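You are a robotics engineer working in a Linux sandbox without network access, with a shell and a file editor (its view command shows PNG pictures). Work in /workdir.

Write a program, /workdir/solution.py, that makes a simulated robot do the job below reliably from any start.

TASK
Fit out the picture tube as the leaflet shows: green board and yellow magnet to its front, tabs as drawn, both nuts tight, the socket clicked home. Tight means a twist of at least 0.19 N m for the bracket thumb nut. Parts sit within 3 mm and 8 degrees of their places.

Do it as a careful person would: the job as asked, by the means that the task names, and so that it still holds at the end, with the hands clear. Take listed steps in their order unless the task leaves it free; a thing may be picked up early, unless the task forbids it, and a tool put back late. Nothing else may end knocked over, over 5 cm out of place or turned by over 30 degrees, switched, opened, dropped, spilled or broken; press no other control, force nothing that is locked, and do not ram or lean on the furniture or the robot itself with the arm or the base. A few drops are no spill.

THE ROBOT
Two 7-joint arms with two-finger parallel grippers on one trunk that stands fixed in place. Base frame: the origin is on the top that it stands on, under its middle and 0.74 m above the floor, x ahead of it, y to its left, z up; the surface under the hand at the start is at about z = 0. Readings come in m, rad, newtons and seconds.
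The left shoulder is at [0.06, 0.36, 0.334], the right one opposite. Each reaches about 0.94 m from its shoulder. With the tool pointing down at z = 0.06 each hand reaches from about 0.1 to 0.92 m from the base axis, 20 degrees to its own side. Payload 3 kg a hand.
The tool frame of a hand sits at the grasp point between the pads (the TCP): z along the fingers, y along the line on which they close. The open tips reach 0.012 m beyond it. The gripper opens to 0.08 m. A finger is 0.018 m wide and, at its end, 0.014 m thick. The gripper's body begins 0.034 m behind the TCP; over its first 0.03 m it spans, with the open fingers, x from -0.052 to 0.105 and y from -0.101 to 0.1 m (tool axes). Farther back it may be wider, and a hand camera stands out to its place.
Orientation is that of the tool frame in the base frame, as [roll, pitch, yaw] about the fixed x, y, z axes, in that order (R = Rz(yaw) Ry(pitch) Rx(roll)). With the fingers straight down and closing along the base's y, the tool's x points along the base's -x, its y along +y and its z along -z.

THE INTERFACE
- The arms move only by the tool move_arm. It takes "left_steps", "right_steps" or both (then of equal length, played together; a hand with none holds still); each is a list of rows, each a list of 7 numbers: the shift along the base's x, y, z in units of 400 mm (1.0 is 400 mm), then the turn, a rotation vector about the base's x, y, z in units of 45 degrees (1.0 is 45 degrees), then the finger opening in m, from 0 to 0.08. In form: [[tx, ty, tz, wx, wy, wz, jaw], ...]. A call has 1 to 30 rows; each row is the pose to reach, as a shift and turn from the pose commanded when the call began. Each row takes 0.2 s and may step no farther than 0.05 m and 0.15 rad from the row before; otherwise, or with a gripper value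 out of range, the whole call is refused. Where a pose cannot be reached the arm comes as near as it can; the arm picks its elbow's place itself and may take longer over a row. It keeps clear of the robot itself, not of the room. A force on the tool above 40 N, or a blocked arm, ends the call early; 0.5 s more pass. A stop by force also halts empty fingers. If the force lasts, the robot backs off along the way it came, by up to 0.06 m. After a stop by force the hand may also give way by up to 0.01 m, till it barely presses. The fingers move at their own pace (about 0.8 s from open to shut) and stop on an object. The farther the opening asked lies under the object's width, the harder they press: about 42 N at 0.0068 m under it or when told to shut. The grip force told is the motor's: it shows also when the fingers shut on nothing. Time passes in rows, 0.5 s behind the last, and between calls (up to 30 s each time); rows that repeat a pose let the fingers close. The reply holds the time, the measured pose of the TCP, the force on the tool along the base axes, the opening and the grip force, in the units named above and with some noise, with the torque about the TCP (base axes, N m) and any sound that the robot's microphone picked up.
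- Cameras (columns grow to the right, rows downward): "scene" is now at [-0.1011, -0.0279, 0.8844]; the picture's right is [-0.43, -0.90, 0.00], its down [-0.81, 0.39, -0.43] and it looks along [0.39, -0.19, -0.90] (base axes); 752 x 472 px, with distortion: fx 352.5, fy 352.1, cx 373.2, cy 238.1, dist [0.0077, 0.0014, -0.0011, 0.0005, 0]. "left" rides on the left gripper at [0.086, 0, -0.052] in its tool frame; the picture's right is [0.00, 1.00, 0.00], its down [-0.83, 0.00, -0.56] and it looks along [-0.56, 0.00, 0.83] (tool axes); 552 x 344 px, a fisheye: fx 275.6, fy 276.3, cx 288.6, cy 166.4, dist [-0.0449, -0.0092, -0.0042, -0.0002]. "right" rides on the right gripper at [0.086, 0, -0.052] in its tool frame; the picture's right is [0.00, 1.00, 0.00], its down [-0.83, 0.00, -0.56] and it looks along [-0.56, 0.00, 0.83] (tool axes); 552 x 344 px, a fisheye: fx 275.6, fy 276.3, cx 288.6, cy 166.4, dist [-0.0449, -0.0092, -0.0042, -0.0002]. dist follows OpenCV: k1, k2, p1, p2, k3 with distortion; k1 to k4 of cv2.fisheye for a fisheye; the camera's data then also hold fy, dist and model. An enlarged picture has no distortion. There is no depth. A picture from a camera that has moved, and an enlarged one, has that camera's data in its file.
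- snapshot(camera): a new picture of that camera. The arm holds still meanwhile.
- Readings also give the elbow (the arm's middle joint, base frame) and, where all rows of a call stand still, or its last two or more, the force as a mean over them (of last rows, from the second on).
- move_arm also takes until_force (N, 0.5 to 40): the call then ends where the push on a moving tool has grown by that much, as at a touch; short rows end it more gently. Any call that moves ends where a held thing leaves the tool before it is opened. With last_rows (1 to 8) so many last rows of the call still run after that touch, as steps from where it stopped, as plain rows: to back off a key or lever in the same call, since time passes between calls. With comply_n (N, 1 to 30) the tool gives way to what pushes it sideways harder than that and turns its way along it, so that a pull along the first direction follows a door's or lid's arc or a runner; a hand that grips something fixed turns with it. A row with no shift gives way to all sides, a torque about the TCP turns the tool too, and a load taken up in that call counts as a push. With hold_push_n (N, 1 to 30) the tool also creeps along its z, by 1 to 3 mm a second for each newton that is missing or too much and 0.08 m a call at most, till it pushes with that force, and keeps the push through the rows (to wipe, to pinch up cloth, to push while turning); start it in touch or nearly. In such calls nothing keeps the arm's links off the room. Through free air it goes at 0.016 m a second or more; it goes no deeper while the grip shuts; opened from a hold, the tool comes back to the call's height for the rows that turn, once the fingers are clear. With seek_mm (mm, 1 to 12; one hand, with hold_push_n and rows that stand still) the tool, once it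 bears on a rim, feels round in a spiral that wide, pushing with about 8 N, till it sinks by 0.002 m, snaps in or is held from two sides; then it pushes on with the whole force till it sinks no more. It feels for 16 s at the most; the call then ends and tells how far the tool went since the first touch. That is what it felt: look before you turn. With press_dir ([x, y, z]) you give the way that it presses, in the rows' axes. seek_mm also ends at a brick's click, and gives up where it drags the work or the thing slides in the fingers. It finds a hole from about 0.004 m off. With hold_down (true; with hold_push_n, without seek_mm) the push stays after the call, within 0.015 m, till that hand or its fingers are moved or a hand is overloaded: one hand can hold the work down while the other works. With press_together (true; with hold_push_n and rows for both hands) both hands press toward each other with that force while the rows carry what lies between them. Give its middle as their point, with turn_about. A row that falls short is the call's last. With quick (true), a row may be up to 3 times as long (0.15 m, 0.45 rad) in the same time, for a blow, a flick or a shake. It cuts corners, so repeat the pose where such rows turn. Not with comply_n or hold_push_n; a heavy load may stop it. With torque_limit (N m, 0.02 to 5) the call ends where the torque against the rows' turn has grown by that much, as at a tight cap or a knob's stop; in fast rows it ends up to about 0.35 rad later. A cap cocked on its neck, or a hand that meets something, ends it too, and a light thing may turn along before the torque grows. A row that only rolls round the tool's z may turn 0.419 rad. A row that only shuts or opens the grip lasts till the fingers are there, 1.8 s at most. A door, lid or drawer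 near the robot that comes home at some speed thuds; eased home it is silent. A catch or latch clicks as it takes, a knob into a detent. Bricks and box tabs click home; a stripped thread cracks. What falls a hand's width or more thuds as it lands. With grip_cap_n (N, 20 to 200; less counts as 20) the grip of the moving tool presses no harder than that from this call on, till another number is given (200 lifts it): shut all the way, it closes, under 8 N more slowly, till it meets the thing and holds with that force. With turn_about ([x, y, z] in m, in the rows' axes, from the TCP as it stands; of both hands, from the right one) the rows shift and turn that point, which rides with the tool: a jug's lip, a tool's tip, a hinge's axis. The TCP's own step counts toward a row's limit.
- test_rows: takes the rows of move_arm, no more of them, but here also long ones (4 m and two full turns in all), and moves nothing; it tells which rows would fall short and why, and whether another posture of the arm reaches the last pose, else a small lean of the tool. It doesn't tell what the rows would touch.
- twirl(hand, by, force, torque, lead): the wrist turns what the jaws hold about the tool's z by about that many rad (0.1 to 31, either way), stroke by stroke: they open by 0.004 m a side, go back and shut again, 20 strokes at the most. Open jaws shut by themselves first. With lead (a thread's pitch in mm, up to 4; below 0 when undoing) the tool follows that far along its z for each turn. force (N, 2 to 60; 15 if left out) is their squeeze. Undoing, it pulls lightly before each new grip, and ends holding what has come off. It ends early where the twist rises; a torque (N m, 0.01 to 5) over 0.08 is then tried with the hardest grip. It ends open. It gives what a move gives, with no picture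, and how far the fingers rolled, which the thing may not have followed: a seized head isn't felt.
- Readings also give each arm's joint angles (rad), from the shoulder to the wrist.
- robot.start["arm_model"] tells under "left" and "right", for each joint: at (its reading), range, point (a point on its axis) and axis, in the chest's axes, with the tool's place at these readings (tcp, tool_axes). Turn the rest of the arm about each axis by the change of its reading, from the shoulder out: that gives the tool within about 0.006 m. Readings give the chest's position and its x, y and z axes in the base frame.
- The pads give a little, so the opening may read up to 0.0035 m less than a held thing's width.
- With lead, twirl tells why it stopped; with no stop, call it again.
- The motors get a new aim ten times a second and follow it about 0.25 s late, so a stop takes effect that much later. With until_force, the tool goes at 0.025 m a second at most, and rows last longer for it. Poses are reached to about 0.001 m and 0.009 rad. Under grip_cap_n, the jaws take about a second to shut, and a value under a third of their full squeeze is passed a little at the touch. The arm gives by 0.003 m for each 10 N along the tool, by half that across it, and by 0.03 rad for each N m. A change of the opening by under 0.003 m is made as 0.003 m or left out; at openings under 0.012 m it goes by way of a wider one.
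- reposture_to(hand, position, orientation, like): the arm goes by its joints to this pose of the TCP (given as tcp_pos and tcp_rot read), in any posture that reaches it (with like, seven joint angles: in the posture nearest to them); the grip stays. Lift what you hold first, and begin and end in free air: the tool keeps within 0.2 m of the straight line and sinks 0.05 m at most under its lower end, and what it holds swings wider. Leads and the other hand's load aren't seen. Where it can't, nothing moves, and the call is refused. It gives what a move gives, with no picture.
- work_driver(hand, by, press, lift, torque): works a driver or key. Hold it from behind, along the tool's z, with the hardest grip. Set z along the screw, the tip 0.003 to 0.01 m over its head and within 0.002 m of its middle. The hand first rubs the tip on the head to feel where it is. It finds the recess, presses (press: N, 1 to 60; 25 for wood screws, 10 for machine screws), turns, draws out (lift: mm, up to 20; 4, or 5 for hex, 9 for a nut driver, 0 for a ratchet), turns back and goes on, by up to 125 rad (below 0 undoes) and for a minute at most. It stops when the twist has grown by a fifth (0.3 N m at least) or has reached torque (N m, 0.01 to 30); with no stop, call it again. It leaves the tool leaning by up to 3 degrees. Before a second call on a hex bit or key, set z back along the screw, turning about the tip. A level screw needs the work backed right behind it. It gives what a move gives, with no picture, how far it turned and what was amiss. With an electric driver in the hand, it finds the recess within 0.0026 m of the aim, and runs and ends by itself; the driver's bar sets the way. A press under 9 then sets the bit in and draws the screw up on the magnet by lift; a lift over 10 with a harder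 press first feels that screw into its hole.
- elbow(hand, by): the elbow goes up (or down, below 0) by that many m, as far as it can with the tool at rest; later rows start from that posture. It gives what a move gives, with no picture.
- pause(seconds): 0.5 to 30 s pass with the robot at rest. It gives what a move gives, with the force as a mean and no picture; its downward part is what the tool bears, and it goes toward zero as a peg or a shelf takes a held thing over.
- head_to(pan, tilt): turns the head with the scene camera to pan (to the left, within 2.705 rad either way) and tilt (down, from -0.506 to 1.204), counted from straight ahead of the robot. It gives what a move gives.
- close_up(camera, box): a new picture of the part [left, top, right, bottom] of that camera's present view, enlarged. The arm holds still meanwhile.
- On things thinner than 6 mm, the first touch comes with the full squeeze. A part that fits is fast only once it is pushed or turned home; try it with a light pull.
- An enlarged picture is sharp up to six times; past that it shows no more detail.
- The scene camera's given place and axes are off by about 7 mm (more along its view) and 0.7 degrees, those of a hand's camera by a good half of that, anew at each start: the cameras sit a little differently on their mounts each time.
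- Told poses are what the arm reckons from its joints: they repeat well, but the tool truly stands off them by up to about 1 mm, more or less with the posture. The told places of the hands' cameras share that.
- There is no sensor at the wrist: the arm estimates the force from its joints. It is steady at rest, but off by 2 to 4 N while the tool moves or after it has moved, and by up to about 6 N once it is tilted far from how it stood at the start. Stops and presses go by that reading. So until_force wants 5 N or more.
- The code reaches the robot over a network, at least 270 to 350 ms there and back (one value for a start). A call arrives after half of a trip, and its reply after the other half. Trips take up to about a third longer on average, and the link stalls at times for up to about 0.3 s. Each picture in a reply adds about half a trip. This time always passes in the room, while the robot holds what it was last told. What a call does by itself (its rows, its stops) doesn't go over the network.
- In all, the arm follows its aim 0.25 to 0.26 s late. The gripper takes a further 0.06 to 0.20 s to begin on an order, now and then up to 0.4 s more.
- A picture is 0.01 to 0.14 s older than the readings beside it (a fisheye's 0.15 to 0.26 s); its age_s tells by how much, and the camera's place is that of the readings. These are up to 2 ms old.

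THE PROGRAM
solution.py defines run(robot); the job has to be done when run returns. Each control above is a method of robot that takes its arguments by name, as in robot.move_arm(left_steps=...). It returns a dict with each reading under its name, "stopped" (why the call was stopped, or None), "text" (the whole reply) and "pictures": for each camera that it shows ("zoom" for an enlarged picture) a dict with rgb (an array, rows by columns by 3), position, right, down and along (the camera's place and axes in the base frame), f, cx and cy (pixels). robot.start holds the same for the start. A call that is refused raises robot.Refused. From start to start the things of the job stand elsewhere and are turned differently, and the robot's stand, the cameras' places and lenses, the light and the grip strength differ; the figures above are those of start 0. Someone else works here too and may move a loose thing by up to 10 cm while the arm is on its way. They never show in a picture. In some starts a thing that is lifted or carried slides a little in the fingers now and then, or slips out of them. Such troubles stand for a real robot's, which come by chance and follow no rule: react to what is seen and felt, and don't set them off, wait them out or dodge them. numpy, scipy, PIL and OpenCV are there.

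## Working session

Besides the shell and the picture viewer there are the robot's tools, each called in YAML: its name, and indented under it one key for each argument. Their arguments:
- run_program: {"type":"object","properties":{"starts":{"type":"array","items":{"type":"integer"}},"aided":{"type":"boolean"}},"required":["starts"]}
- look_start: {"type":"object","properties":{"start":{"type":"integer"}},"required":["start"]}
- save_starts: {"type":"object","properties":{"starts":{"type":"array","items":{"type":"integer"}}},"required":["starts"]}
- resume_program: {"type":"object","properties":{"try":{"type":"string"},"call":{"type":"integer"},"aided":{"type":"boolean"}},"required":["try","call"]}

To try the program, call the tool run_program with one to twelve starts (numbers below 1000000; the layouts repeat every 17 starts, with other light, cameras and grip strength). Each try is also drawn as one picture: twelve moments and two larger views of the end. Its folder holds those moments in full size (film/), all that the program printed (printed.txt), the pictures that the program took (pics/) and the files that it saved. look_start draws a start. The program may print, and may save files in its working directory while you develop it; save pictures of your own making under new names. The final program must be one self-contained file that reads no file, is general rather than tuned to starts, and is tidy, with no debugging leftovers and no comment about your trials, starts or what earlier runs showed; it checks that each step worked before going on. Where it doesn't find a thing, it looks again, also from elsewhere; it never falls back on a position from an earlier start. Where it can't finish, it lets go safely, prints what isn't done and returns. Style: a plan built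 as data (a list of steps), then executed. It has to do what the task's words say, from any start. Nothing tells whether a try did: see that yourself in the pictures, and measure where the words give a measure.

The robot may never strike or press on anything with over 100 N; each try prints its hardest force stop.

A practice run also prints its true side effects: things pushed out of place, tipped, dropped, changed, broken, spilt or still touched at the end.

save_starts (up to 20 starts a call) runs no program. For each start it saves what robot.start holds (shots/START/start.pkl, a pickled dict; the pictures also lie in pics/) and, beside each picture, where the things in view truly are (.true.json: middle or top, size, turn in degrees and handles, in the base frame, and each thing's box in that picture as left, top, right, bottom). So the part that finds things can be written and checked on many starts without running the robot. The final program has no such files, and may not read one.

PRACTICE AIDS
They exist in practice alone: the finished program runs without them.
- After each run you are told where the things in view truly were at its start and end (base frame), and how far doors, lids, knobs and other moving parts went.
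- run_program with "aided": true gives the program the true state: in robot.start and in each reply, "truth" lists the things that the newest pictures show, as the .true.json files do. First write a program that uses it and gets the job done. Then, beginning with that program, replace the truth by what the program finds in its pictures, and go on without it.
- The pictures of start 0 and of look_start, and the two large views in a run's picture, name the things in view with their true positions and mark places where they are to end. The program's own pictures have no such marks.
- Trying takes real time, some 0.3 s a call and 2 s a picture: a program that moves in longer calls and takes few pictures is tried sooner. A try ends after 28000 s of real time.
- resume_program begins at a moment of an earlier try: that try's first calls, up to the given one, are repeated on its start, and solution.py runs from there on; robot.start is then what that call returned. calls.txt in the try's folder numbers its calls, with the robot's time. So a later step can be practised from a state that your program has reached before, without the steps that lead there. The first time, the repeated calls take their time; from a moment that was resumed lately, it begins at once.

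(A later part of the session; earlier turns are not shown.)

```bash
cd /workdir; cat src/i_job.py
```

```text
# ---------------------------------------------------------------- the job

WALL = Block((1.24, -.3), 0, (.5, 1.5), 1.5)
UNSEEN = Block((.64, -.3), 0, (.5, 1.5), Relief.CEILING)    # where things may stand, before the bench is known
LEFT_REST = np.array([.40, .38, .40])
SURVEY_HEIGHT = .35
LOOKOUTS = [(.30, -.70, 180, 38), (.36, -.58, 180, 15), (.30, -.45, 180, 38), (.36, -.33, 180, 15),
            (.30, -.20, 180, 38), (.36, -.08, 180, 15), (.30, .05, 180, 38)]        # x, y, the camera's side, lean
OVERLOOKS = [(.56, -.10, 0, 0), (.56, -.35, 0, 0), (.56, -.60, 0, 0), (.22, -.94, 180, 30)]     # to see behind things
TILE = (158, 0, 418, 260)                                   # the part of the picture that the fingers leave free
SEEN, SURE = 0.47, 0.55                                     # the share of edges that tells a part: close, from afar
KIT = .48                                                   # the tube's own parts lie within this distance of it
STROKE, TURNING_HEIGHT, TURNING_JAW = 1.56, .132, .034
TIGHT = 0.25                                                # N m; the task asks for 0.19
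GIVE = 0.1 * MM                                             # how far the hand yields for each newton sideways


class Job:
    """What is known of the bench, and the things that the robot can do on it."""

    def __init__(self, robot):
        self.robot, self.arm = robot, Arm(robot)
        self.eye, self.grips = Eye(self.arm), Grips(self.arm)
        self.bench = self.tube = self.relief = None
        self.tiles, self.wholes, self.rounds = [], [], 0    # the last pictures of the bench
        self.things, self.rests, self.strangers = None, [], []
        self.fitted = []                                    # the seats that have their part
        self.held = self.tool = None                        # the part in the hand, and the tool's pose in its frame

    # ------------------------------------------------------------ getting to know the bench

    def clear_left_hand(self):
        """Lift both hands over everything on the bench, and take the left one out of the way."""
        start = np.array(self.robot.start["left_tcp_pos"])
        way = [start, np.maximum(start, (-1, -1, LEFT_REST[2])), LEFT_REST]
        rows = [p for a, b in zip(way, way[1:]) for p in np.linspace(a, b, int(np.linalg.norm(b - a) / .045) + 2)[1:]]
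        reply = self.robot.move_arm(left_steps=[[*map(float, (p - start) / 0.4), 0, 0, 0, 0.08] for p in rows])
        if np.linalg.norm(reply["left_tcp_pos"] - LEFT_REST) > .05:
            raise Failed("the left hand didn't get there")
        if self.arm.T[2, 3] < SURVEY_HEIGHT - .02:
            self.arm.glide(at_height(self.arm.T, SURVEY_HEIGHT))

    def furnish(self, without=None):
        """Tell the arm what stands in the room."""
        room = [WALL, UNSEEN]
        if self.relief:
            room = [WALL, self.relief, *self.rests, *tube_obstacles(self.tube)]
            room += [o for s in self.fitted if s is not without for o in s.part.obstacles(s.pose(self.tube))]
            room += [o for t in self.things or [] if t is not without for o in t.part.obstacles(t.T)]
        self.arm.space.room = room

    def look_round(self):
        """Take pictures of the whole bench from above, each time from somewhat other places."""
        aside, turn = [(0, 0), (.05, 12), (-.05, -12)][self.rounds % 3]
        self.rounds, self.tiles, self.wholes = self.rounds + 1, [], []
        self.furnish()
        if self.arm.jaw < .08:
            self.arm.set_jaw(.08)
        for k, (x, y, side, lean) in enumerate(LOOKOUTS + OVERLOOKS):
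            try:
                self.arm.reach([tool_pose((x, y + aside, SURVEY_HEIGHT), (side + turn) * DEG, lean * DEG)])
            except NoWay:
                continue
            self.wholes.append(self.eye.whole())
            if k < len(LOOKOUTS):
                self.tiles.append(self.eye.cut(TILE))
        if not self.tiles:
            raise NoWay("the arm can't look at the bench")
        self.bench = bench_chroma(self.tiles)

    def map_bench(self):
        """Work out what stands on the bench, besides the robot, the tube and its parts."""
        self.relief = Relief(self.wholes + self.tiles, self.bench)
        foot = self.arm.kin.shoulder[:2]
        self.relief.leave_out([Pillar(foot - (x, 0), .095, 0) for x in (.005, .04, .08)] + [Pillar((0, 0), .05, 0)], .012)
        self.relief.leave_out([*tube_obstacles(self.tube), *self.rests], .015)
        self.relief.leave_out([o for t in self.things or [] for o in t.part.obstacles(t.T)], .015)
        self.furnish()

    def locate_tube(self):
        self.look_round()
        self.tube = find_tube(self.tiles, self.bench)
        if self.tube is None:
            raise Failed("the tube wasn't seen")
        self.map_bench()

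    def calibrate(self):
        """Find how the camera sits on the hand, from pictures of the tube from three sides."""
        cap, views = apply(self.tube, UP * CAP_TOP), []
        toward = azimuth_of(self.arm.kin.shoulder - cap) + self.arm.space.random.uniform(-5, 5) * DEG
        self.eye.mount = np.eye(4)
        for side, lean, distance in [(-60, 35, .15), (0, 45, .12), (60, 35, .15)]:
            self.arm.reach([self.eye.tool_to_see(cap, toward + side * DEG, lean * DEG, distance)])
            views.append(self.eye.zoom(np.vstack([apply(self.tube, STAND[:, 0]), cap]), .02))
        slack = (.01, .01, 0, 0, 0, .05) + 3 * (.004,) + 3 * (.006,)
        T, _ = fit_edges(views, STAND, self.tube, slack, .008)
        pins = [find_pins(view, T, .005) for view in views]
        if any(p is None for p in pins):
            raise Failed("the tube's pins weren't seen")
        marks = [(UP * PIN_TOP, view.project(p)) for view, p in zip(views, pins)]
        for view in views:
            view.T = view.told
        T, share = fit_edges(views, STAND, T, slack, .008, marks)
        if share < 0.4:
            raise Failed("the pictures of the tube don't agree")
        self.tube, self.eye.mount = T, np.linalg.inv(views[0].told) @ views[0].T
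        for view in self.tiles + self.wholes:
            view.T = view.told @ self.eye.mount

    def take_stock(self):
        """Find the parts that are still to be fitted, in the last pictures of the bench or else in new ones."""
        if not self.tiles:
            self.look_round()
        wanted = [seat.part for seat in SEATS if seat not in self.fitted]
        taken, self.things = tube_obstacles(self.tube)[:1], []
        found = [(score, part, T) for part in dict.fromkeys(wanted) for score, T in find_parts(self.tiles, self.bench, part)]
        for score, part, T in sorted(found, key=lambda f: -f[0]):
            place = T[:3, 3] * (1, 1, 0)
            others = taken + [o for p, o in self.strangers if p is part]
            if (part in wanted and score > SURE and np.linalg.norm(place - self.tube[:3, 3]) < KIT
                    and nearest(others, place[None, None])[0] > 0):
                wanted.remove(part)
                self.things.append(Thing(part, T))
                taken += part.obstacles(T)
                if T[2, 3] > 0 and not self.rests:
                    self.rests = [Block(place, azimuth_of(T[:3, 0]), REST_HALF, REST_TOP)]
        self.map_bench()
        self.tiles = []
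        return wanted

    def locate_parts(self):
        missing = self.take_stock()
        if missing and self.rounds < 3:
            raise Failed("not seen: " + ", ".join(part.name for part in missing))

    # ------------------------------------------------------------ measuring

    def gauge_tube(self):
        """Measure the tube anew from where the hand is: its turn by the stand, its place by the pins."""
        view = self.eye.zoom(apply(self.tube, STAND[:, 0]), .015)
        T, share = fit_edges([view], STAND, self.tube, (.004, .004, .001, 0, 0, .03), .005)
        T = T if share > 0.15 else self.tube
        pins = find_pins(self.eye.zoom(apply(T, CAP[:, 0] + UP * CAP_TOP), .012), T, .008)
        if pins is None:
            raise Failed("the tube's pins weren't seen")
        self.tube = level(pins * (1, 1, 0), azimuth_of(T[:3, 0]))

    def gauge_hold(self):
        """Measure how the part sits in the hand."""
        part, T = self.held, self.arm.T @ np.linalg.inv(self.tool)
        view, edges = self.eye.zoom(apply(T, part.outline()), .012), part.edges()
        turn = .08 if part.symmetry else 0
        firm, loose = (.002, .002, .001, .005, .005, turn), (.002, .002, .004, .1, .1, turn)
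        best, share = fit_edges([view], edges, T, loose if part is BRACKET else firm, 2 * MM)
        starts = [T, best]
        if share < 0.6:
            across = self.arm.T[:3, 1]
            for drop in (0, .004, .008):
                starts += [turned_like(part, S, T) for _, S in sightings(view, self.bench, part, T[:3, 3] - UP * drop, .012, 2)]
            starts += [pose(self.arm.T[:3, 3], across * tilt * DEG) @ pose(-self.arm.T[:3, 3]) @ T for tilt in (-20, -10, 10, 20)]
        other, more = max([fit_edges([view], edges, S, loose, 2 * MM) for S in starts], key=lambda fit: fit[1])
        if more > share + 0.08:
            best, share = other, more
        if share < 0.4:
            raise Failed(f"the {part.name} doesn't sit in the hand as it should")
        self.tool = np.linalg.inv(best) @ self.arm.T

    def holds(self):
        return abs(self.arm.width - 2 * self.held.radius) < .005 and self.arm.squeeze > 1.5

    def check_hold(self):
        if not self.holds():
            raise Failed(f"the {self.held.name} isn't in the hand")

    # ------------------------------------------------------------ moving parts

    def pick(self, thing, choice):
        """Look at a part from close by, take it and lift it."""
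        arm, part, tool = self.arm, thing.part, choice.grip.tool_on(thing.part)
        self.furnish()
        arm.set_jaw(choice.grip.opening(part))
        arm.reach([shifted(choice.start @ tool, UP * HOVER * t) for t in (1, .5)])
        view = self.eye.zoom(apply(thing.T, part.outline()), .016)
        share, T = (sightings(view, self.bench, part, thing.T[:3, 3], .014) or [(0, None)])[0]
        if share < SEEN:
            self.things = None
            if share > 0.25:
                self.strangers.append((part, Pillar(T[:3, 3], .004, 1)))
            raise Failed(f"the {part.name} isn't where it was")
        thing.T = T = turned_like(part, at_height(T, thing.T[2, 3]), choice.start)
        self.furnish(without=thing)
        if np.linalg.norm(turn_between(T, choice.start)) > 15 * DEG or not self.grips.take(part, T, choice.grip):
            raise Failed(f"the {part.name} lies otherwise than it seemed")
        arm.glide(shifted(T @ tool, UP * (part.height + .012)))
        arm.lower(T @ tool, until_force=10)
        if arm.T[2, 3] - (T @ tool)[2, 3] > .003:
            self.things = None
            raise Bumped(f"the hand met something beside the {part.name}")
        arm.set_jaw(part.squeeze)
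        centred = shifted(T, arm.T[:3, 1] * (arm.T[:3, 1] @ (arm.T - T)[:3, 3]))
        self.held, self.tool = part, np.linalg.inv(centred) @ arm.T
        self.things = [t for t in self.things if t is not thing]
        self.check_hold()
        arm.load = apply(np.linalg.inv(self.tool), part.outline())
        arm.nudge(UP * HOVER)
        self.check_hold()

    def release(self):
        self.arm.set_jaw(self.held.opening())
        self.held = self.arm.load = None

    def free_spots(self, count=3):
        """Places on the bench with much room round them, where the arm works easily."""
        grid = plane(np.array([.3, -.3, 0]), .4, .02).reshape(-1, 3)
        radius = np.linalg.norm(grid[:, :2] - self.arm.kin.shoulder[:2], axis=1)
        grid = grid[(radius > .28) & (radius < .5) & (grid[:, 0] > .15)]
        room = nearest(self.arm.space.room, grid[:, None], within=.12) - 0.1 * np.linalg.norm(grid - self.tube[:3, 3], axis=1)
        spots = []
        for spot in grid[np.argsort(-room)]:
            if len(spots) < count and all(np.linalg.norm(spot - other) > .08 for other in spots):
                spots.append(spot)
        return spots

    def places_for(self, thing):
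        """Poses to which a part may be moved: the bracket stays on its rest, where it has one."""
        if thing.T[2, 3] > 0:
            rest = level((*self.rests[0].centre, REST_TOP), azimuth_of(thing.T[:3, 0]))
            return [rest @ level((along, 0, 0), turn * DEG) for turn in (0, 15, -15, 30, -30, 45, -45)
                    for along in (0, -.02, .02)]
        return [level(spot, turn * DEG) for spot in [thing.T[:3, 3], *self.free_spots()] for turn in range(0, 360, 30)]

    def lay_down(self, T=None):
        """Set the held part on the bench: at T, or else wherever there is room."""
        arm, part = self.arm, self.held
        self.furnish()
        if T is None:
            places = [level(spot, turn * DEG) for spot in self.free_spots() for turn in range(0, 360, 30)]
            T = max(places, key=lambda T: self.grips.at_bench(T @ self.tool, part.opening()))
        arm.reach([shifted(T @ self.tool, UP * HOVER * t) for t in (1, .5)])
        self.check_hold()
        arm.nudge(-UP * HOVER / 2)
        arm.lower(shifted(T @ self.tool, -UP * MM), until_force=8)
        self.release()
        arm.nudge(UP * HOVER)
        if self.things is not None:
            self.things.append(Thing(part, T))

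    def ways(self, seat, thing):
        """The best way to fit a part as it lies and, where that is hard, the best way to move it first."""
        self.furnish(without=thing)
        fits = self.grips.for_tube(seat, self.tube, thing.T[2, 3])
        direct = self.grips.direct(thing.part, thing.T, fits)
        if not fits or direct.score > min(.05, 0.5 * fits[0].score):
            return direct, Choice()
        return direct, self.grips.by_way_of(thing.part, thing.T, fits, self.places_for(thing))

    def fetch(self, seat):
        """Take a part in a grip that can fit it, if need be after moving it to a better place; gives its goal."""
        part = seat.part
        if not any(t.part is part for t in self.things or []):
            self.take_stock()
        for moves in range(3):
            ways = [(*self.ways(seat, thing), thing) for thing in self.things if thing.part is part]
            if not ways:
                raise Failed(f"the {part.name} wasn't seen")
            direct, detour, thing = max(ways, key=lambda way: max(way[0].score, 0.3 * way[1].score))
            if direct.score > (0 if moves else 0.6 * detour.score):
                self.pick(thing, direct)
                return direct.goal
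            if not detour.score:
                break
            self.pick(thing, detour)
            self.lay_down(detour.goal)
        raise NoWay(f"the arm can't take the {part.name}")

    # ------------------------------------------------------------ fitting

    def underside(self):
        return (self.arm.T @ np.linalg.inv(self.tool))[2, 3]

    def thread(self, seat, goal, miss):
        """Measure the held part against the tube and lower it to its seat; tells whether it got there."""
        arm, part = self.arm, self.held
        self.gauge_hold()
        self.gauge_tube()
        goal = shifted(turned_like(part, seat.pose(self.tube), goal), miss[0] * heading(azimuth_of(arm.T[:3, 0])) + miss[1] * arm.T[:3, 1])
        self.furnish()
        if not self.grips.score(self.grips.way_in(seat, goal, self.tool, self.tube), 2 * part.radius + .008):
            raise NoWay(f"the {part.name} can't be fitted as it sits in the hand")
        low = THREAD_START if part is NUT else lowest(seat, self.tool)
        arm.glide(at_height(goal, CARRY + .002) @ self.tool)
        for height in (*seat.gates, low - (0 if low > seat.height and part is not NUT else .004)):
            arm.lower(at_height(goal, height) @ self.tool, until_force=8)
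            self.check_hold()
            if arm.stopped:
                break
        return self.underside() < low + .003

    def click_home(self):
        """Press the socket till it clicks, and try it with a light pull."""
        for push in (12, 20, 28):
            self.arm.lower(shifted(self.arm.T, -UP * .016), step=MM, until_force=push)
            self.arm.glide(shifted(self.arm.T, UP * .009), step=MM, until_force=7)
            if self.arm.stopped and self.underside() < SEATS[-1].height + .003:
                return self.arm.lower(shifted(self.arm.T, -UP * .008), step=MM, until_force=8)
        raise Failed("the socket didn't click home")

    def fit(self, seat):
        """Fetch a part, put it on the tube, and see that it sits as it should."""
        arm, part = self.arm, seat.part
        if seat not in self.fitted:
            goal = self.fetch(seat)
            self.furnish()
            arm.reach(self.grips.way_in(seat, goal, self.tool, self.tube))
            for miss in [(0, 0), (0, 0), (.7, 0), (-.7, 0), (0, .7), (0, -.7)]:
                self.check_hold()
                if self.thread(seat, goal, np.array(miss) * MM):
                    break
                arm.nudge(UP * (CARRY + .002 - self.underside()))
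                arm.glide(beside(part, goal, self.tool, self.tube) @ self.tool)
            else:
                raise Failed(f"the {part.name} doesn't go on")
            if part is SOCKET:
                self.click_home()
            rise = CARRY + .01 - self.underside()
            self.release()
            self.fitted.append(seat)
            arm.nudge(UP * rise)
        self.inspect(seat)

    def sight(self, seat, heights):
        """Where a picture shows a part on the tube, at about one of `heights`: its pose, or None."""
        part, T = seat.part, seat.pose(self.tube)
        view = self.eye.zoom(apply(at_height(T, heights[0]), part.outline()), .012)
        slack = (.001, .001, .003, 0, 0, .1 if part.symmetry else 0)
        T, share = max([fit_edges([view], part.edges(), at_height(T, z), slack, 2 * MM) for z in heights],
                       key=lambda fit: fit[1])
        return T if share > 0.15 else None

    def inspect(self, seat):
        """See that a part sits where it belongs."""
        goal = at_height(seat.pose(self.tube), THREAD_START if seat.part is NUT else seat.height)
        T = self.sight(seat, [goal[2, 3]])
        log("  inspect", T is not None and ((T - goal)[:3, 3] * 1000, turn_between(goal, T)[2] / DEG))

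    def tighten(self, seat):
        """Come to a nut from the side, run it down till it stands a twist of TIGHT, and see that it is down."""
        arm, centre = self.arm, at_height(seat.pose(self.tube), TURNING_HEIGHT)[:3, 3]
        outward = azimuth_of(centre - self.tube[:3, 3])
        way = [tool_pose(centre + heading(outward) * d, outward) for d in (.05, .025, 0)]
        self.furnish(without=seat)
        arm.set_jaw(NUT.opening())
        arm.reach(way + [tool_pose(centre, outward + t * STROKE) for t in (.25, .5, .25, 0, -.25, -.5)])
        try:
            arm.glide(way[-1], step=.01, until_force=8)
            nut = self.sight(seat, [THREAD_START, seat.height])
            if arm.stopped or nut is None:
                raise Failed("the nut isn't on its stud")
            arm.glide(tool_pose((*nut[:2, 3], TURNING_HEIGHT), outward + STROKE / 2))
            self.turn_nut(outward + STROKE / 2)
            arm.glide(tool_pose(arm.T[:3, 3], outward))
            nut = self.sight(seat, [seat.height, THREAD_START])
            if nut is None or nut[2, 3] > seat.height + .003:
                raise Failed("the nut is stiff, but not down")
        finally:
            arm.set_jaw(NUT.opening())
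            arm.glide(tool_pose(arm.T[:3, 3], outward))
            arm.glide(way[0], step=.015)

    def turn_nut(self, start):
        """Turn the nut between the open fingers. The hand yields to side forces, as the tube stands loose."""
        arm, still = self.arm, np.zeros(3)
        sweep, stops = (.25, .5, .75, 1, 1), 0

        def side_force(jaw):
            arm.play([(still, still, jaw)] * 3)
            return arm.force * (1, 1, 0)

        def rows(shift, begin, end, jaw):
            return [(shift, -UP * (begin + (end - begin) * t), jaw) for t in sweep]

        free = side_force(TURNING_JAW)
        for _ in range(18):
            pushed = side_force(0) - free
            if abs(arm.width - 2 * NUT.radius) > .004:
                raise Failed("the nut isn't between the fingers")
            arm.play(rows(pushed * GIVE, 0, STROKE, 0) + rows(pushed * GIVE, 0, STROKE, 0)[-1:], torque_limit=TIGHT)
            stops = stops + 1 if arm.stopped and "torque" in arm.stopped else 0
            back = wrap(azimuth_of(arm.T[:3, 0]) - start)
            if stops == 2:
                arm.play(rows(still, 0, min(0.6, back + STROKE), 0))
                arm.set_jaw(TURNING_JAW)
                return
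            shift = (arm.force * (1, 1, 0) - side_force(TURNING_JAW)) * GIVE
            back = wrap(azimuth_of(arm.T[:3, 0]) - start)
            strokes = [(shift, -UP * back, 0), *rows(shift, back, back + STROKE, 0),
                       (shift, -UP * (back + STROKE), TURNING_JAW), *rows(shift, back + STROKE, back, TURNING_JAW)]
            arm.play(rows(shift, 0, back, TURNING_JAW) + (0 if stops else 2) * strokes + strokes[-1:])
            free = arm.force * (1, 1, 0)
        raise Failed("the nut doesn't come tight")

    # ------------------------------------------------------------ after trouble, and at the end

    def back_off(self):
        """Get the hand empty and clear of everything."""
        arm = self.arm
        if self.held and not self.holds():
            self.release()
            self.things = None
        near_tube = self.tube is not None and np.linalg.norm(arm.T[:2, 3] - self.tube[:2, 3]) < .1
        rise = (CARRY + .035 if near_tube else HOVER + .02) - arm.T[2, 3]
        if rise > 0:
            arm.nudge(UP * rise, until_force=15)
        if self.held:
            self.lay_down()

    def withdraw(self):
        self.furnish()
        self.arm.reach([tool_pose((*self.arm.T[:2, 3], SURVEY_HEIGHT), azimuth_of(self.arm.T[:3, 0]), 30 * DEG)])
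```

```bash
cd /workdir; cat src/g_plan.py src/h_eye.py src/y_plan.py dev/trace.py dev/log.py dev/lg.sh
```

```text
# ---------------------------------------------------------------- choosing grips

CARRY = .180                        # height of a held part's underside while it is moved over the tube
EASY = 0.12                         # the score of a move that leaves the arm all the room it needs


@dataclass(frozen=True)
class Seat:
    """Where a part belongs, in the tube's frame."""
    part: Part
    height: float
    turn: float = 0.0
    post: int = 0                   # on the neck (0), or on the post to the left (1) or right (-1) of the tube's x
    gates: tuple = (.168,)          # heights of the underside just before it has to pass over something

    def pose(self, tube):
        return tube @ level((0, self.post * POST_SPAN, self.height), self.turn)


@dataclass(frozen=True)
class Grip:
    """How the tool stands on a part: the camera's side from the part's x, the lean, and the shift to that side."""
    side: float
    lean: float
    slide: float = 0.0
    floor: float = 0.0              # how high over the bench the part lies
    aside: float = 0.0              # a shift along the closing line: the fingers draw the part in as they shut

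    def opening(self, part):
        return 2 * (part.radius + abs(self.aside)) + (.010 if self.aside else .016)

    def pad_drop(self):
        """How far the pads' lowest corner hangs under their middle."""
        return .009 * (np.cos(self.lean) + abs(np.sin(self.lean)))

    def height_on(self, part):
        """Height of the pads' middle over the part's underside, with the whole hand clear of the bench."""
        body = (HAND_BODY - (0, 0, PAD_MIDDLE)) @ tool_pose((0, 0, 0), 0, self.lean)[2, :3]
        return max(part.grip_height, max(self.pad_drop() + .001, .002 - body.min()) - self.floor)

    def tool_on(self, part):
        """The tool's pose in the part's frame."""
        T = tool_pose(heading(self.side) * self.slide + UP * self.height_on(part), self.side, self.lean)
        return T @ pose((0, self.aside, -PAD_MIDDLE))

    def suits(self, part):
        """Whether the pads get enough of the part, and keep off its nose."""
        overlap = part.height - self.height_on(part) + self.pad_drop()
        return (overlap > min(.0045, 0.7 * part.height) and abs(wrap(self.side, np.pi)) <= part.free
                and self.opening(part) <= .0801)

    def plainness(self):
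        """1 for the grip that is surest to hold a part, and less for awkward ones."""
        return 1 - 0.3 * abs(self.lean - 20 * DEG) - 12 * abs(self.aside) - 2 * abs(self.slide)


def at_height(T, z):
    return shifted(T, UP * (z - T[2, 3]))


def lowest(seat, tool):
    """How low the hand can bring a part's underside before the gripper's body nears the tube's pins."""
    if seat.part in (BRACKET, NUT):
        return seat.height
    palm = apply(tool, np.array([0, 0, -PALM]))
    over = palm[2] + (np.hypot(*palm[:2]) - .006) * np.tan(np.arccos(-tool[2, 2]))
    return max(seat.height, PIN_TOP + .004 - over)


def beside(part, goal, tool, tube):
    """The pose of a held part at which the camera sees both it and the tube's pins."""
    T = pose((*tube[:2, 3], CARRY)) @ pose(-goal[:3, 3]) @ goal
    toward = heading(azimuth_of((goal @ tool)[:3, 1 if part is BRACKET else 0]))
    room = .03 if part is BRACKET else .016
    return shifted(T, -toward * ((part.outline() @ goal[:3, :3].T @ toward).max() + room))


def alike(part, T):
    """The poses in which a part looks as it does at T."""
    n = part.symmetry or 18
    return [T @ level((0, 0, 0), k * 2 * np.pi / n) for k in range(n)]


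def turned_like(part, T, other):
    """T, turned to lie as near to the azimuth of `other` as the part's symmetry allows."""
    turn = azimuth_of(other[:3, 0]) - azimuth_of(T[:3, 0])
    return pose(T[:3, 3], UP * (turn - (wrap(turn, 2 * np.pi / part.symmetry) if part.symmetry else 0))) @ pose(-T[:3, 3]) @ T


@dataclass
class Choice:
    """A way to move a part: taken at the pose `start` with `grip`, it is brought to the pose `goal`."""
    score: float = 0.0
    grip: Grip = None
    start: np.ndarray = None
    goal: np.ndarray = None


class Grips:
    """Finds grips in which the arm can both take a part and bring it to its place."""

    def __init__(self, arm):
        self.arm = arm

    def score(self, tools, jaw):
        found = self.arm.course(tools, hand_points(jaw), keep=1)
        return found[0][0] if found else 0

    def at_bench(self, tool, jaw):
        """How easily the hand comes down to the pose `tool`."""
        return self.score([shifted(tool, UP * HOVER * t) for t in (1, .5, 0)], jaw)

    def take(self, part, T, grip):
        return self.at_bench(T @ grip.tool_on(part), grip.opening(part))

    @staticmethod
    def way_in(seat, goal, tool, tube):
        """The tool's poses from beside the neck down to the seat."""
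        heights = np.linspace(CARRY, lowest(seat, tool) + .006, 3)
        return [T @ tool for T in [beside(seat.part, goal, tool, tube)] + [at_height(goal, z) for z in heights]]

    def for_tube(self, seat, tube, floor):
        """The grips that can fit a part, the best first."""
        part, goal = seat.part, seat.pose(tube)
        if part is BRACKET:
            options = [(T, Grip(0, lean * DEG, slide, floor)) for T in alike(part, goal) for lean in (20, 25, 30, 40)
                       for slide in (-.05, -.06, -.07)]
        else:
            toward, options = azimuth_of(self.arm.kin.shoulder - goal[:3, 3]), []
            for azimuth in toward + np.arange(-90, 91, 15) * DEG:
                T = turned_like(part, goal, level((0, 0, 0), azimuth))
                side = round(wrap(azimuth - azimuth_of(T[:3, 0])), 4)
                options += [(T, Grip(side, lean * DEG)) for lean in ((25, 35, 45) if part is NUT else (35, 40, 45))]
        fits = [Choice(self.score(self.way_in(seat, T, grip.tool_on(part), tube), 2 * part.radius + .008), grip, goal=T)
                for T, grip in options if grip.suits(part)]
        return sorted([fit for fit in fits if fit.score > 0], key=lambda fit: -fit.score)

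    def direct(self, part, T, fits):
        """The best of `fits` in which the part can be taken from T."""
        best, tried = Choice(), set()
        for fit in fits:
            if fit.score > best.score and fit.grip not in tried:
                tried.add(fit.grip)
                for start in alike(part, T):
                    ease = self.take(part, start, fit.grip)
                    score = min(fit.score, ease) + 0.01 * ease
                    if score > best.score:
                        best = replace(fit, score=score, start=start)
        return best

    def any_takes(self, part, T):
        """The best few of all grips in which the part can be taken from T."""
        slides = (-.07, -.06, 0, .06, .07) if part is BRACKET else (0,)
        grips = [Grip(side * DEG, lean * DEG, slide, T[2, 3], aside * MM) for side in range(0, 360, 10)
                 for lean in (-30, -20, -10, 0, 10, 20, 35, 45, 50, 55) for slide in slides
                 for aside in (0, -6, 6, -12, 12, -20, 20, -27, 27)]
        takes = []
        for grip in sorted([grip for grip in grips if grip.suits(part)], key=lambda grip: -grip.plainness()):
            if sum(take.score > EASY * grip.plainness() for take in takes) >= 6:
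                break
            takes.append(Choice(min(EASY, self.take(part, T, grip)) * grip.plainness(), grip, T))
        return sorted([take for take in takes if take.score > 0], key=lambda take: -take.score)[:8]

    def by_way_of(self, part, T, fits, places):
        """The best way to move a part to one of `places` from which it can be fitted."""
        takes, best = self.any_takes(part, T), Choice()
        for laid in places:
            if not takes or best.score > 0.9 * min(takes[0].score, fits[0].score):
                break
            if nearest(self.arm.space.room, apply(laid, part.outline())[None] + UP * .006)[0] < .005:
                continue
            onward = None
            for take in [take for take in takes if take.score > best.score]:
                score = min(take.score, self.take(part, laid, replace(take.grip, aside=0)))
                if score > best.score:
                    onward = onward or self.direct(part, laid, fits[:6])
                    if min(score, onward.score) > best.score:
                        best = replace(take, score=min(score, onward.score), goal=laid)
        return best

# ---------------------------------------------------------------- the hand's camera

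class Eye:
    """The right hand's camera."""

    def __init__(self, arm):
        self.arm, self.mount = arm, np.eye(4)
        self.lens = View(arm.robot.start["pictures"]["right"])
        self.on_tool = np.linalg.inv(arm.T) @ self.lens.told

    def whole(self):
        return View(self.arm.robot.snapshot(camera="right")["pictures"]["right"], self.mount)

    def cut(self, box):
        reply = self.arm.robot.close_up(camera="right", box=[float(side) for side in box])
        return View(reply["pictures"]["zoom"], self.mount)

    def zoom(self, points, margin):
        """An enlarged picture of some points, with a margin round them."""
        self.lens.T = self.arm.T @ self.on_tool @ self.mount
        pixels, size = self.lens.project(points), np.array(self.lens.rgb.shape[1::-1])
        half = np.clip(np.ptp(pixels, axis=0).max() / 2 + margin * self.lens.scale(points.mean(0)), 40, size[1] / 2 - 1)
        middle = np.clip((pixels.min(0) + pixels.max(0)) / 2, half + .5, size - half - .5)
        return self.cut([*middle - half, *middle + half])

    def tool_to_see(self, point, azimuth, lean, distance):
        """The tool's pose at which the camera looks at a point from a distance."""
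        T = tool_pose((0, 0, 0), azimuth, lean)
        return shifted(T, point - apply(T @ self.on_tool, UP * distance))

# ---------------------------------------------------------------- the plan

TAB = 47.5 * DEG                    # from the tube's front to each centring ring's tab, as the leaflet draws them
NUTS = [Seat(NUT, .113, post=post, gates=(STUD_TOP + .004,)) for post in (1, -1)]
SEATS = [Seat(CUSHION, .068), Seat(YOKE, .076), Seat(BRACKET, .108, 90 * DEG, gates=(.168, STUD_TOP + .004)), *NUTS,
         Seat(RED, .113, -TAB), Seat(BLUE, .121, TAB), Seat(MAGNET, .129), Seat(TRAP, .143),
         Seat(SOCKET, .164, gates=(PIN_TOP + .003,))]

PLAN = [("take the left hand out of the way", Job.clear_left_hand),
        ("find the tube", Job.locate_tube),
        ("calibrate the hand's camera", Job.calibrate),
        ("find the parts", Job.locate_parts),
        *[(f"fit the {seat.part.name}", Job.fit, seat) for seat in SEATS[:5]],
        *[("tighten a bracket thumb nut", Job.tighten, seat) for seat in NUTS],
        *[(f"fit the {seat.part.name}", Job.fit, seat) for seat in SEATS[5:]],
        ("take the hand clear", Job.withdraw)]
ATTEMPTS = 5


def attempt(job, name, action, *arguments):
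    """Do one step; after trouble, get clear and try again. Tells whether it worked."""
    for tried in range(ATTEMPTS):
        try:
            if tried:
                job.back_off()
            action(job, *arguments)
            return True
        except (Failed, job.robot.Refused) as trouble:
            print(f"{name}: {trouble}")
    return False


def run(robot):
    job = Job(robot)
    for k, step in enumerate(PLAN):
        if not attempt(job, *step):
            attempt(job, "let go", Job.back_off)
            print("Not done: " + "; ".join(name for name, *_ in PLAN[k:]))
            return
    print("The picture tube is fitted out.")

# ---------------------------------------------------------------- development trace
import sys, traceback, functools
META=[]; JOB=[]
def _tr(name,near=None):
    L=JOB[0].robot; c=[t for k,t in L.truth.items() if t['name']==name]
    if near is not None: c.sort(key=lambda t:np.linalg.norm(np.subtract(t['centre'],near)))
    return c[0] if c else None
def _fmt(T): return '(%.1f %.1f %.1f) az %.1f tilt %.1f'%(*(T[:3,3]*1000),azimuth_of(T[:3,0])/DEG,np.arccos(min(1,T[2,2]))/DEG)
def _short(a):
    if isinstance(a,Seat): return a.part.name+str(a.post or '')
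    if isinstance(a,Thing): return a.part.name+_fmt(a.T)
    if isinstance(a,Choice): return 'score %.3f side %.0f lean %.0f slide %.3f'%(a.score,a.grip.side/DEG,a.grip.lean/DEG,a.grip.slide)
    if isinstance(a,np.ndarray): return _fmt(a) if a.shape==(4,4) else str(a)
    return str(a)[:60]
def _wrap(name):
    f=getattr(Job,name)
    def g(s,*a,**k):
        log(name,*map(_short,a)); t=time.process_time()
        r=f(s,*a,**k)
        if name in('gauge_tube','calibrate','locate_tube'):
            tr=_tr('picture tube'); log('  -> tube',_fmt(s.tube),'truth',tr and (tr['centre'],tr['yaw']))
        if name=='gauge_hold':
            T=s.arm.T@np.linalg.inv(s.tool); tr=_tr(s.held.name,T[:3,3]); log('  -> held',_fmt(T),'truth',tr and (tr['centre'],tr['yaw'],tr['tilt']))
        if name=='sight':
            tr=_tr(a[0].part.name,a[0].pose(s.tube)[:3,3]); log('  -> seen',r is not None and _fmt(r),'truth',tr and (tr['centre'],tr['yaw'],tr['tilt']))
        if name=='take_stock':
            for th in s.things:
                tr=_tr(th.part.name,th.T[:3,3]); log('  ->',_short(th),'truth',tr and (tr['centre'],tr['yaw']))
            pickle.dump(dict(things=[(t.part.name,t.T) for t in s.things],rests=[(r.centre,np.arctan2(r.sin,r.cos)) for r in s.rests],heights=s.relief.heights,tube=s.tube,mount=s.eye.mount,truth=s.robot.truth),open('stock%d.pkl'%s.rounds,'wb'))
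        if name in('take_stock','fetch','locate_tube'): log('  cpu %.0f s'%(time.process_time()-t))
        return r
    setattr(Job,name,g)
for _n in [n for n,f in vars(Job).items() if callable(f) and n not in('__init__','furnish','underside','check_hold','holds') and not isinstance(f,staticmethod)]: _wrap(_n)
PLAN=[(n,getattr(Job,f.__name__),*a) for n,f,*a in PLAN]
_fit=fit_edges
def fit_edges(*a,**k):
    r=_fit(*a,**k); who=sys._getframe(1).f_code.co_name
    if who not in('sightings','find_tube'): log('     fit',who,'share %.2f'%r[1],_fmt(r[0]))
    return r
_sight=sightings
def sightings(view,bench,part,centre,reach,keep=4):
    r=_sight(view,bench,part,centre,reach,keep)
    if reach<.1: log('     sightings',part.name,['%.2f %s'%(s,_fmt(T)) for s,T in r[:2]])
    return r
for _n in('whole','cut'):
    def _mk(f):
        def g(s,*a):
            v=f(s,*a); J=JOB[0]; fr=sys._getframe(1)
            while fr.f_code.co_name in('zoom','g','<listcomp>'): fr=fr.f_back
            META.append(dict(n=J.robot.n+1,who=fr.f_code.co_name,T=J.arm.T,tool=J.tool,held=J.held and J.held.name,tube=J.tube,mount=s.mount,bench=J.bench,width=J.arm.width,fitted=len(J.fitted),truth=dict(J.robot.truth)))
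            return v
        return g
    setattr(Eye,_n,_mk(getattr(Eye,_n)))
_print=print
def print(*a): log('PRINT',*a); _print(*a)
_init=Job.__init__
def _new(s,robot): JOB.append(s); _init(s,robot)
Job.__init__=_new
_run=run
def run(robot):
    try: _run(Logged(robot))
    except Exception: _print(traceback.format_exc()[-900:]); log(traceback.format_exc())
    pickle.dump(META,open('meta.pkl','wb'))

# ---------------------------------------------------------------- development log
import pickle, time
np.set_printoptions(precision=4, suppress=True, linewidth=220)
import builtins
LOG=open('log.txt','w')
def log(*a,**k): builtins.print(*a,file=LOG,flush=True)
class Logged:
    def __init__(s, robot):
        s.r=robot; s.start=robot.start; s.Refused=robot.Refused; s.n=0; s.truth={}; s.tag=''; s.shots=[]; s.learn(robot.start)
    def learn(s,o):
        for t in o.get('truth') or []:
            k=t['name']
            if k=='bracket thumb nut':
                old=[q for q in s.truth if q.startswith(k)]
                near=[q for q in old if np.linalg.norm(np.subtract(s.truth[q]['centre'],t['centre']))<0.02]
                k=near[0] if near else k+str(len(old))
            s.truth[k]=t
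    def __getattr__(s,name):
        f=getattr(s.r,name)
        def call(**kw):
            t=time.time()
            try: o=f(**kw)
            except s.Refused as e:
                log('   REFUSED',name,str(e)[:200],np.round(kw.get('like',[]),2).tolist()); raise
            s.n+=1; s.learn(o)
            extra=[l for l in o['text'].split('\n') if not l.startswith(('left','right_','chest','head','time','right joints allow')) and 'of its own' not in l]
            if name in('snapshot','close_up'): log('   #%d %s %s'%(s.n,name,s.tag),flush=True)
            elif 'right_tcp_pos' in o:
                log('   #%d %s t=%.0f (%.1f) p=%s w=%.4f g=%.0f F=%s Tz=%s'%(s.n,name[:6],o['time_s'],time.time()-t,o['right_tcp_pos'],o['right_width'],o['right_gripper_force'],o['right_contact_force'],o['right_ft_torque'][2]),*(['q=%s'%np.round(o['right_joint angles'],2).tolist()] if name=='reposture_to' else []),(o['stopped'] or '')[:110],*[e[:110] for e in extra if e!=o['stopped'] and 'stops so far' not in e],flush=True)
            return o
        return call
#!/bin/bash
# lg.sh run from-pattern lines
grep -v "repost\|snapshot\|close_up" runs/$1/log.txt | sed 's/ q=\[.*\]//; s/move_a //' | cut -c1-${4:-170} | grep -m1 -A$3 -- "$2"
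```

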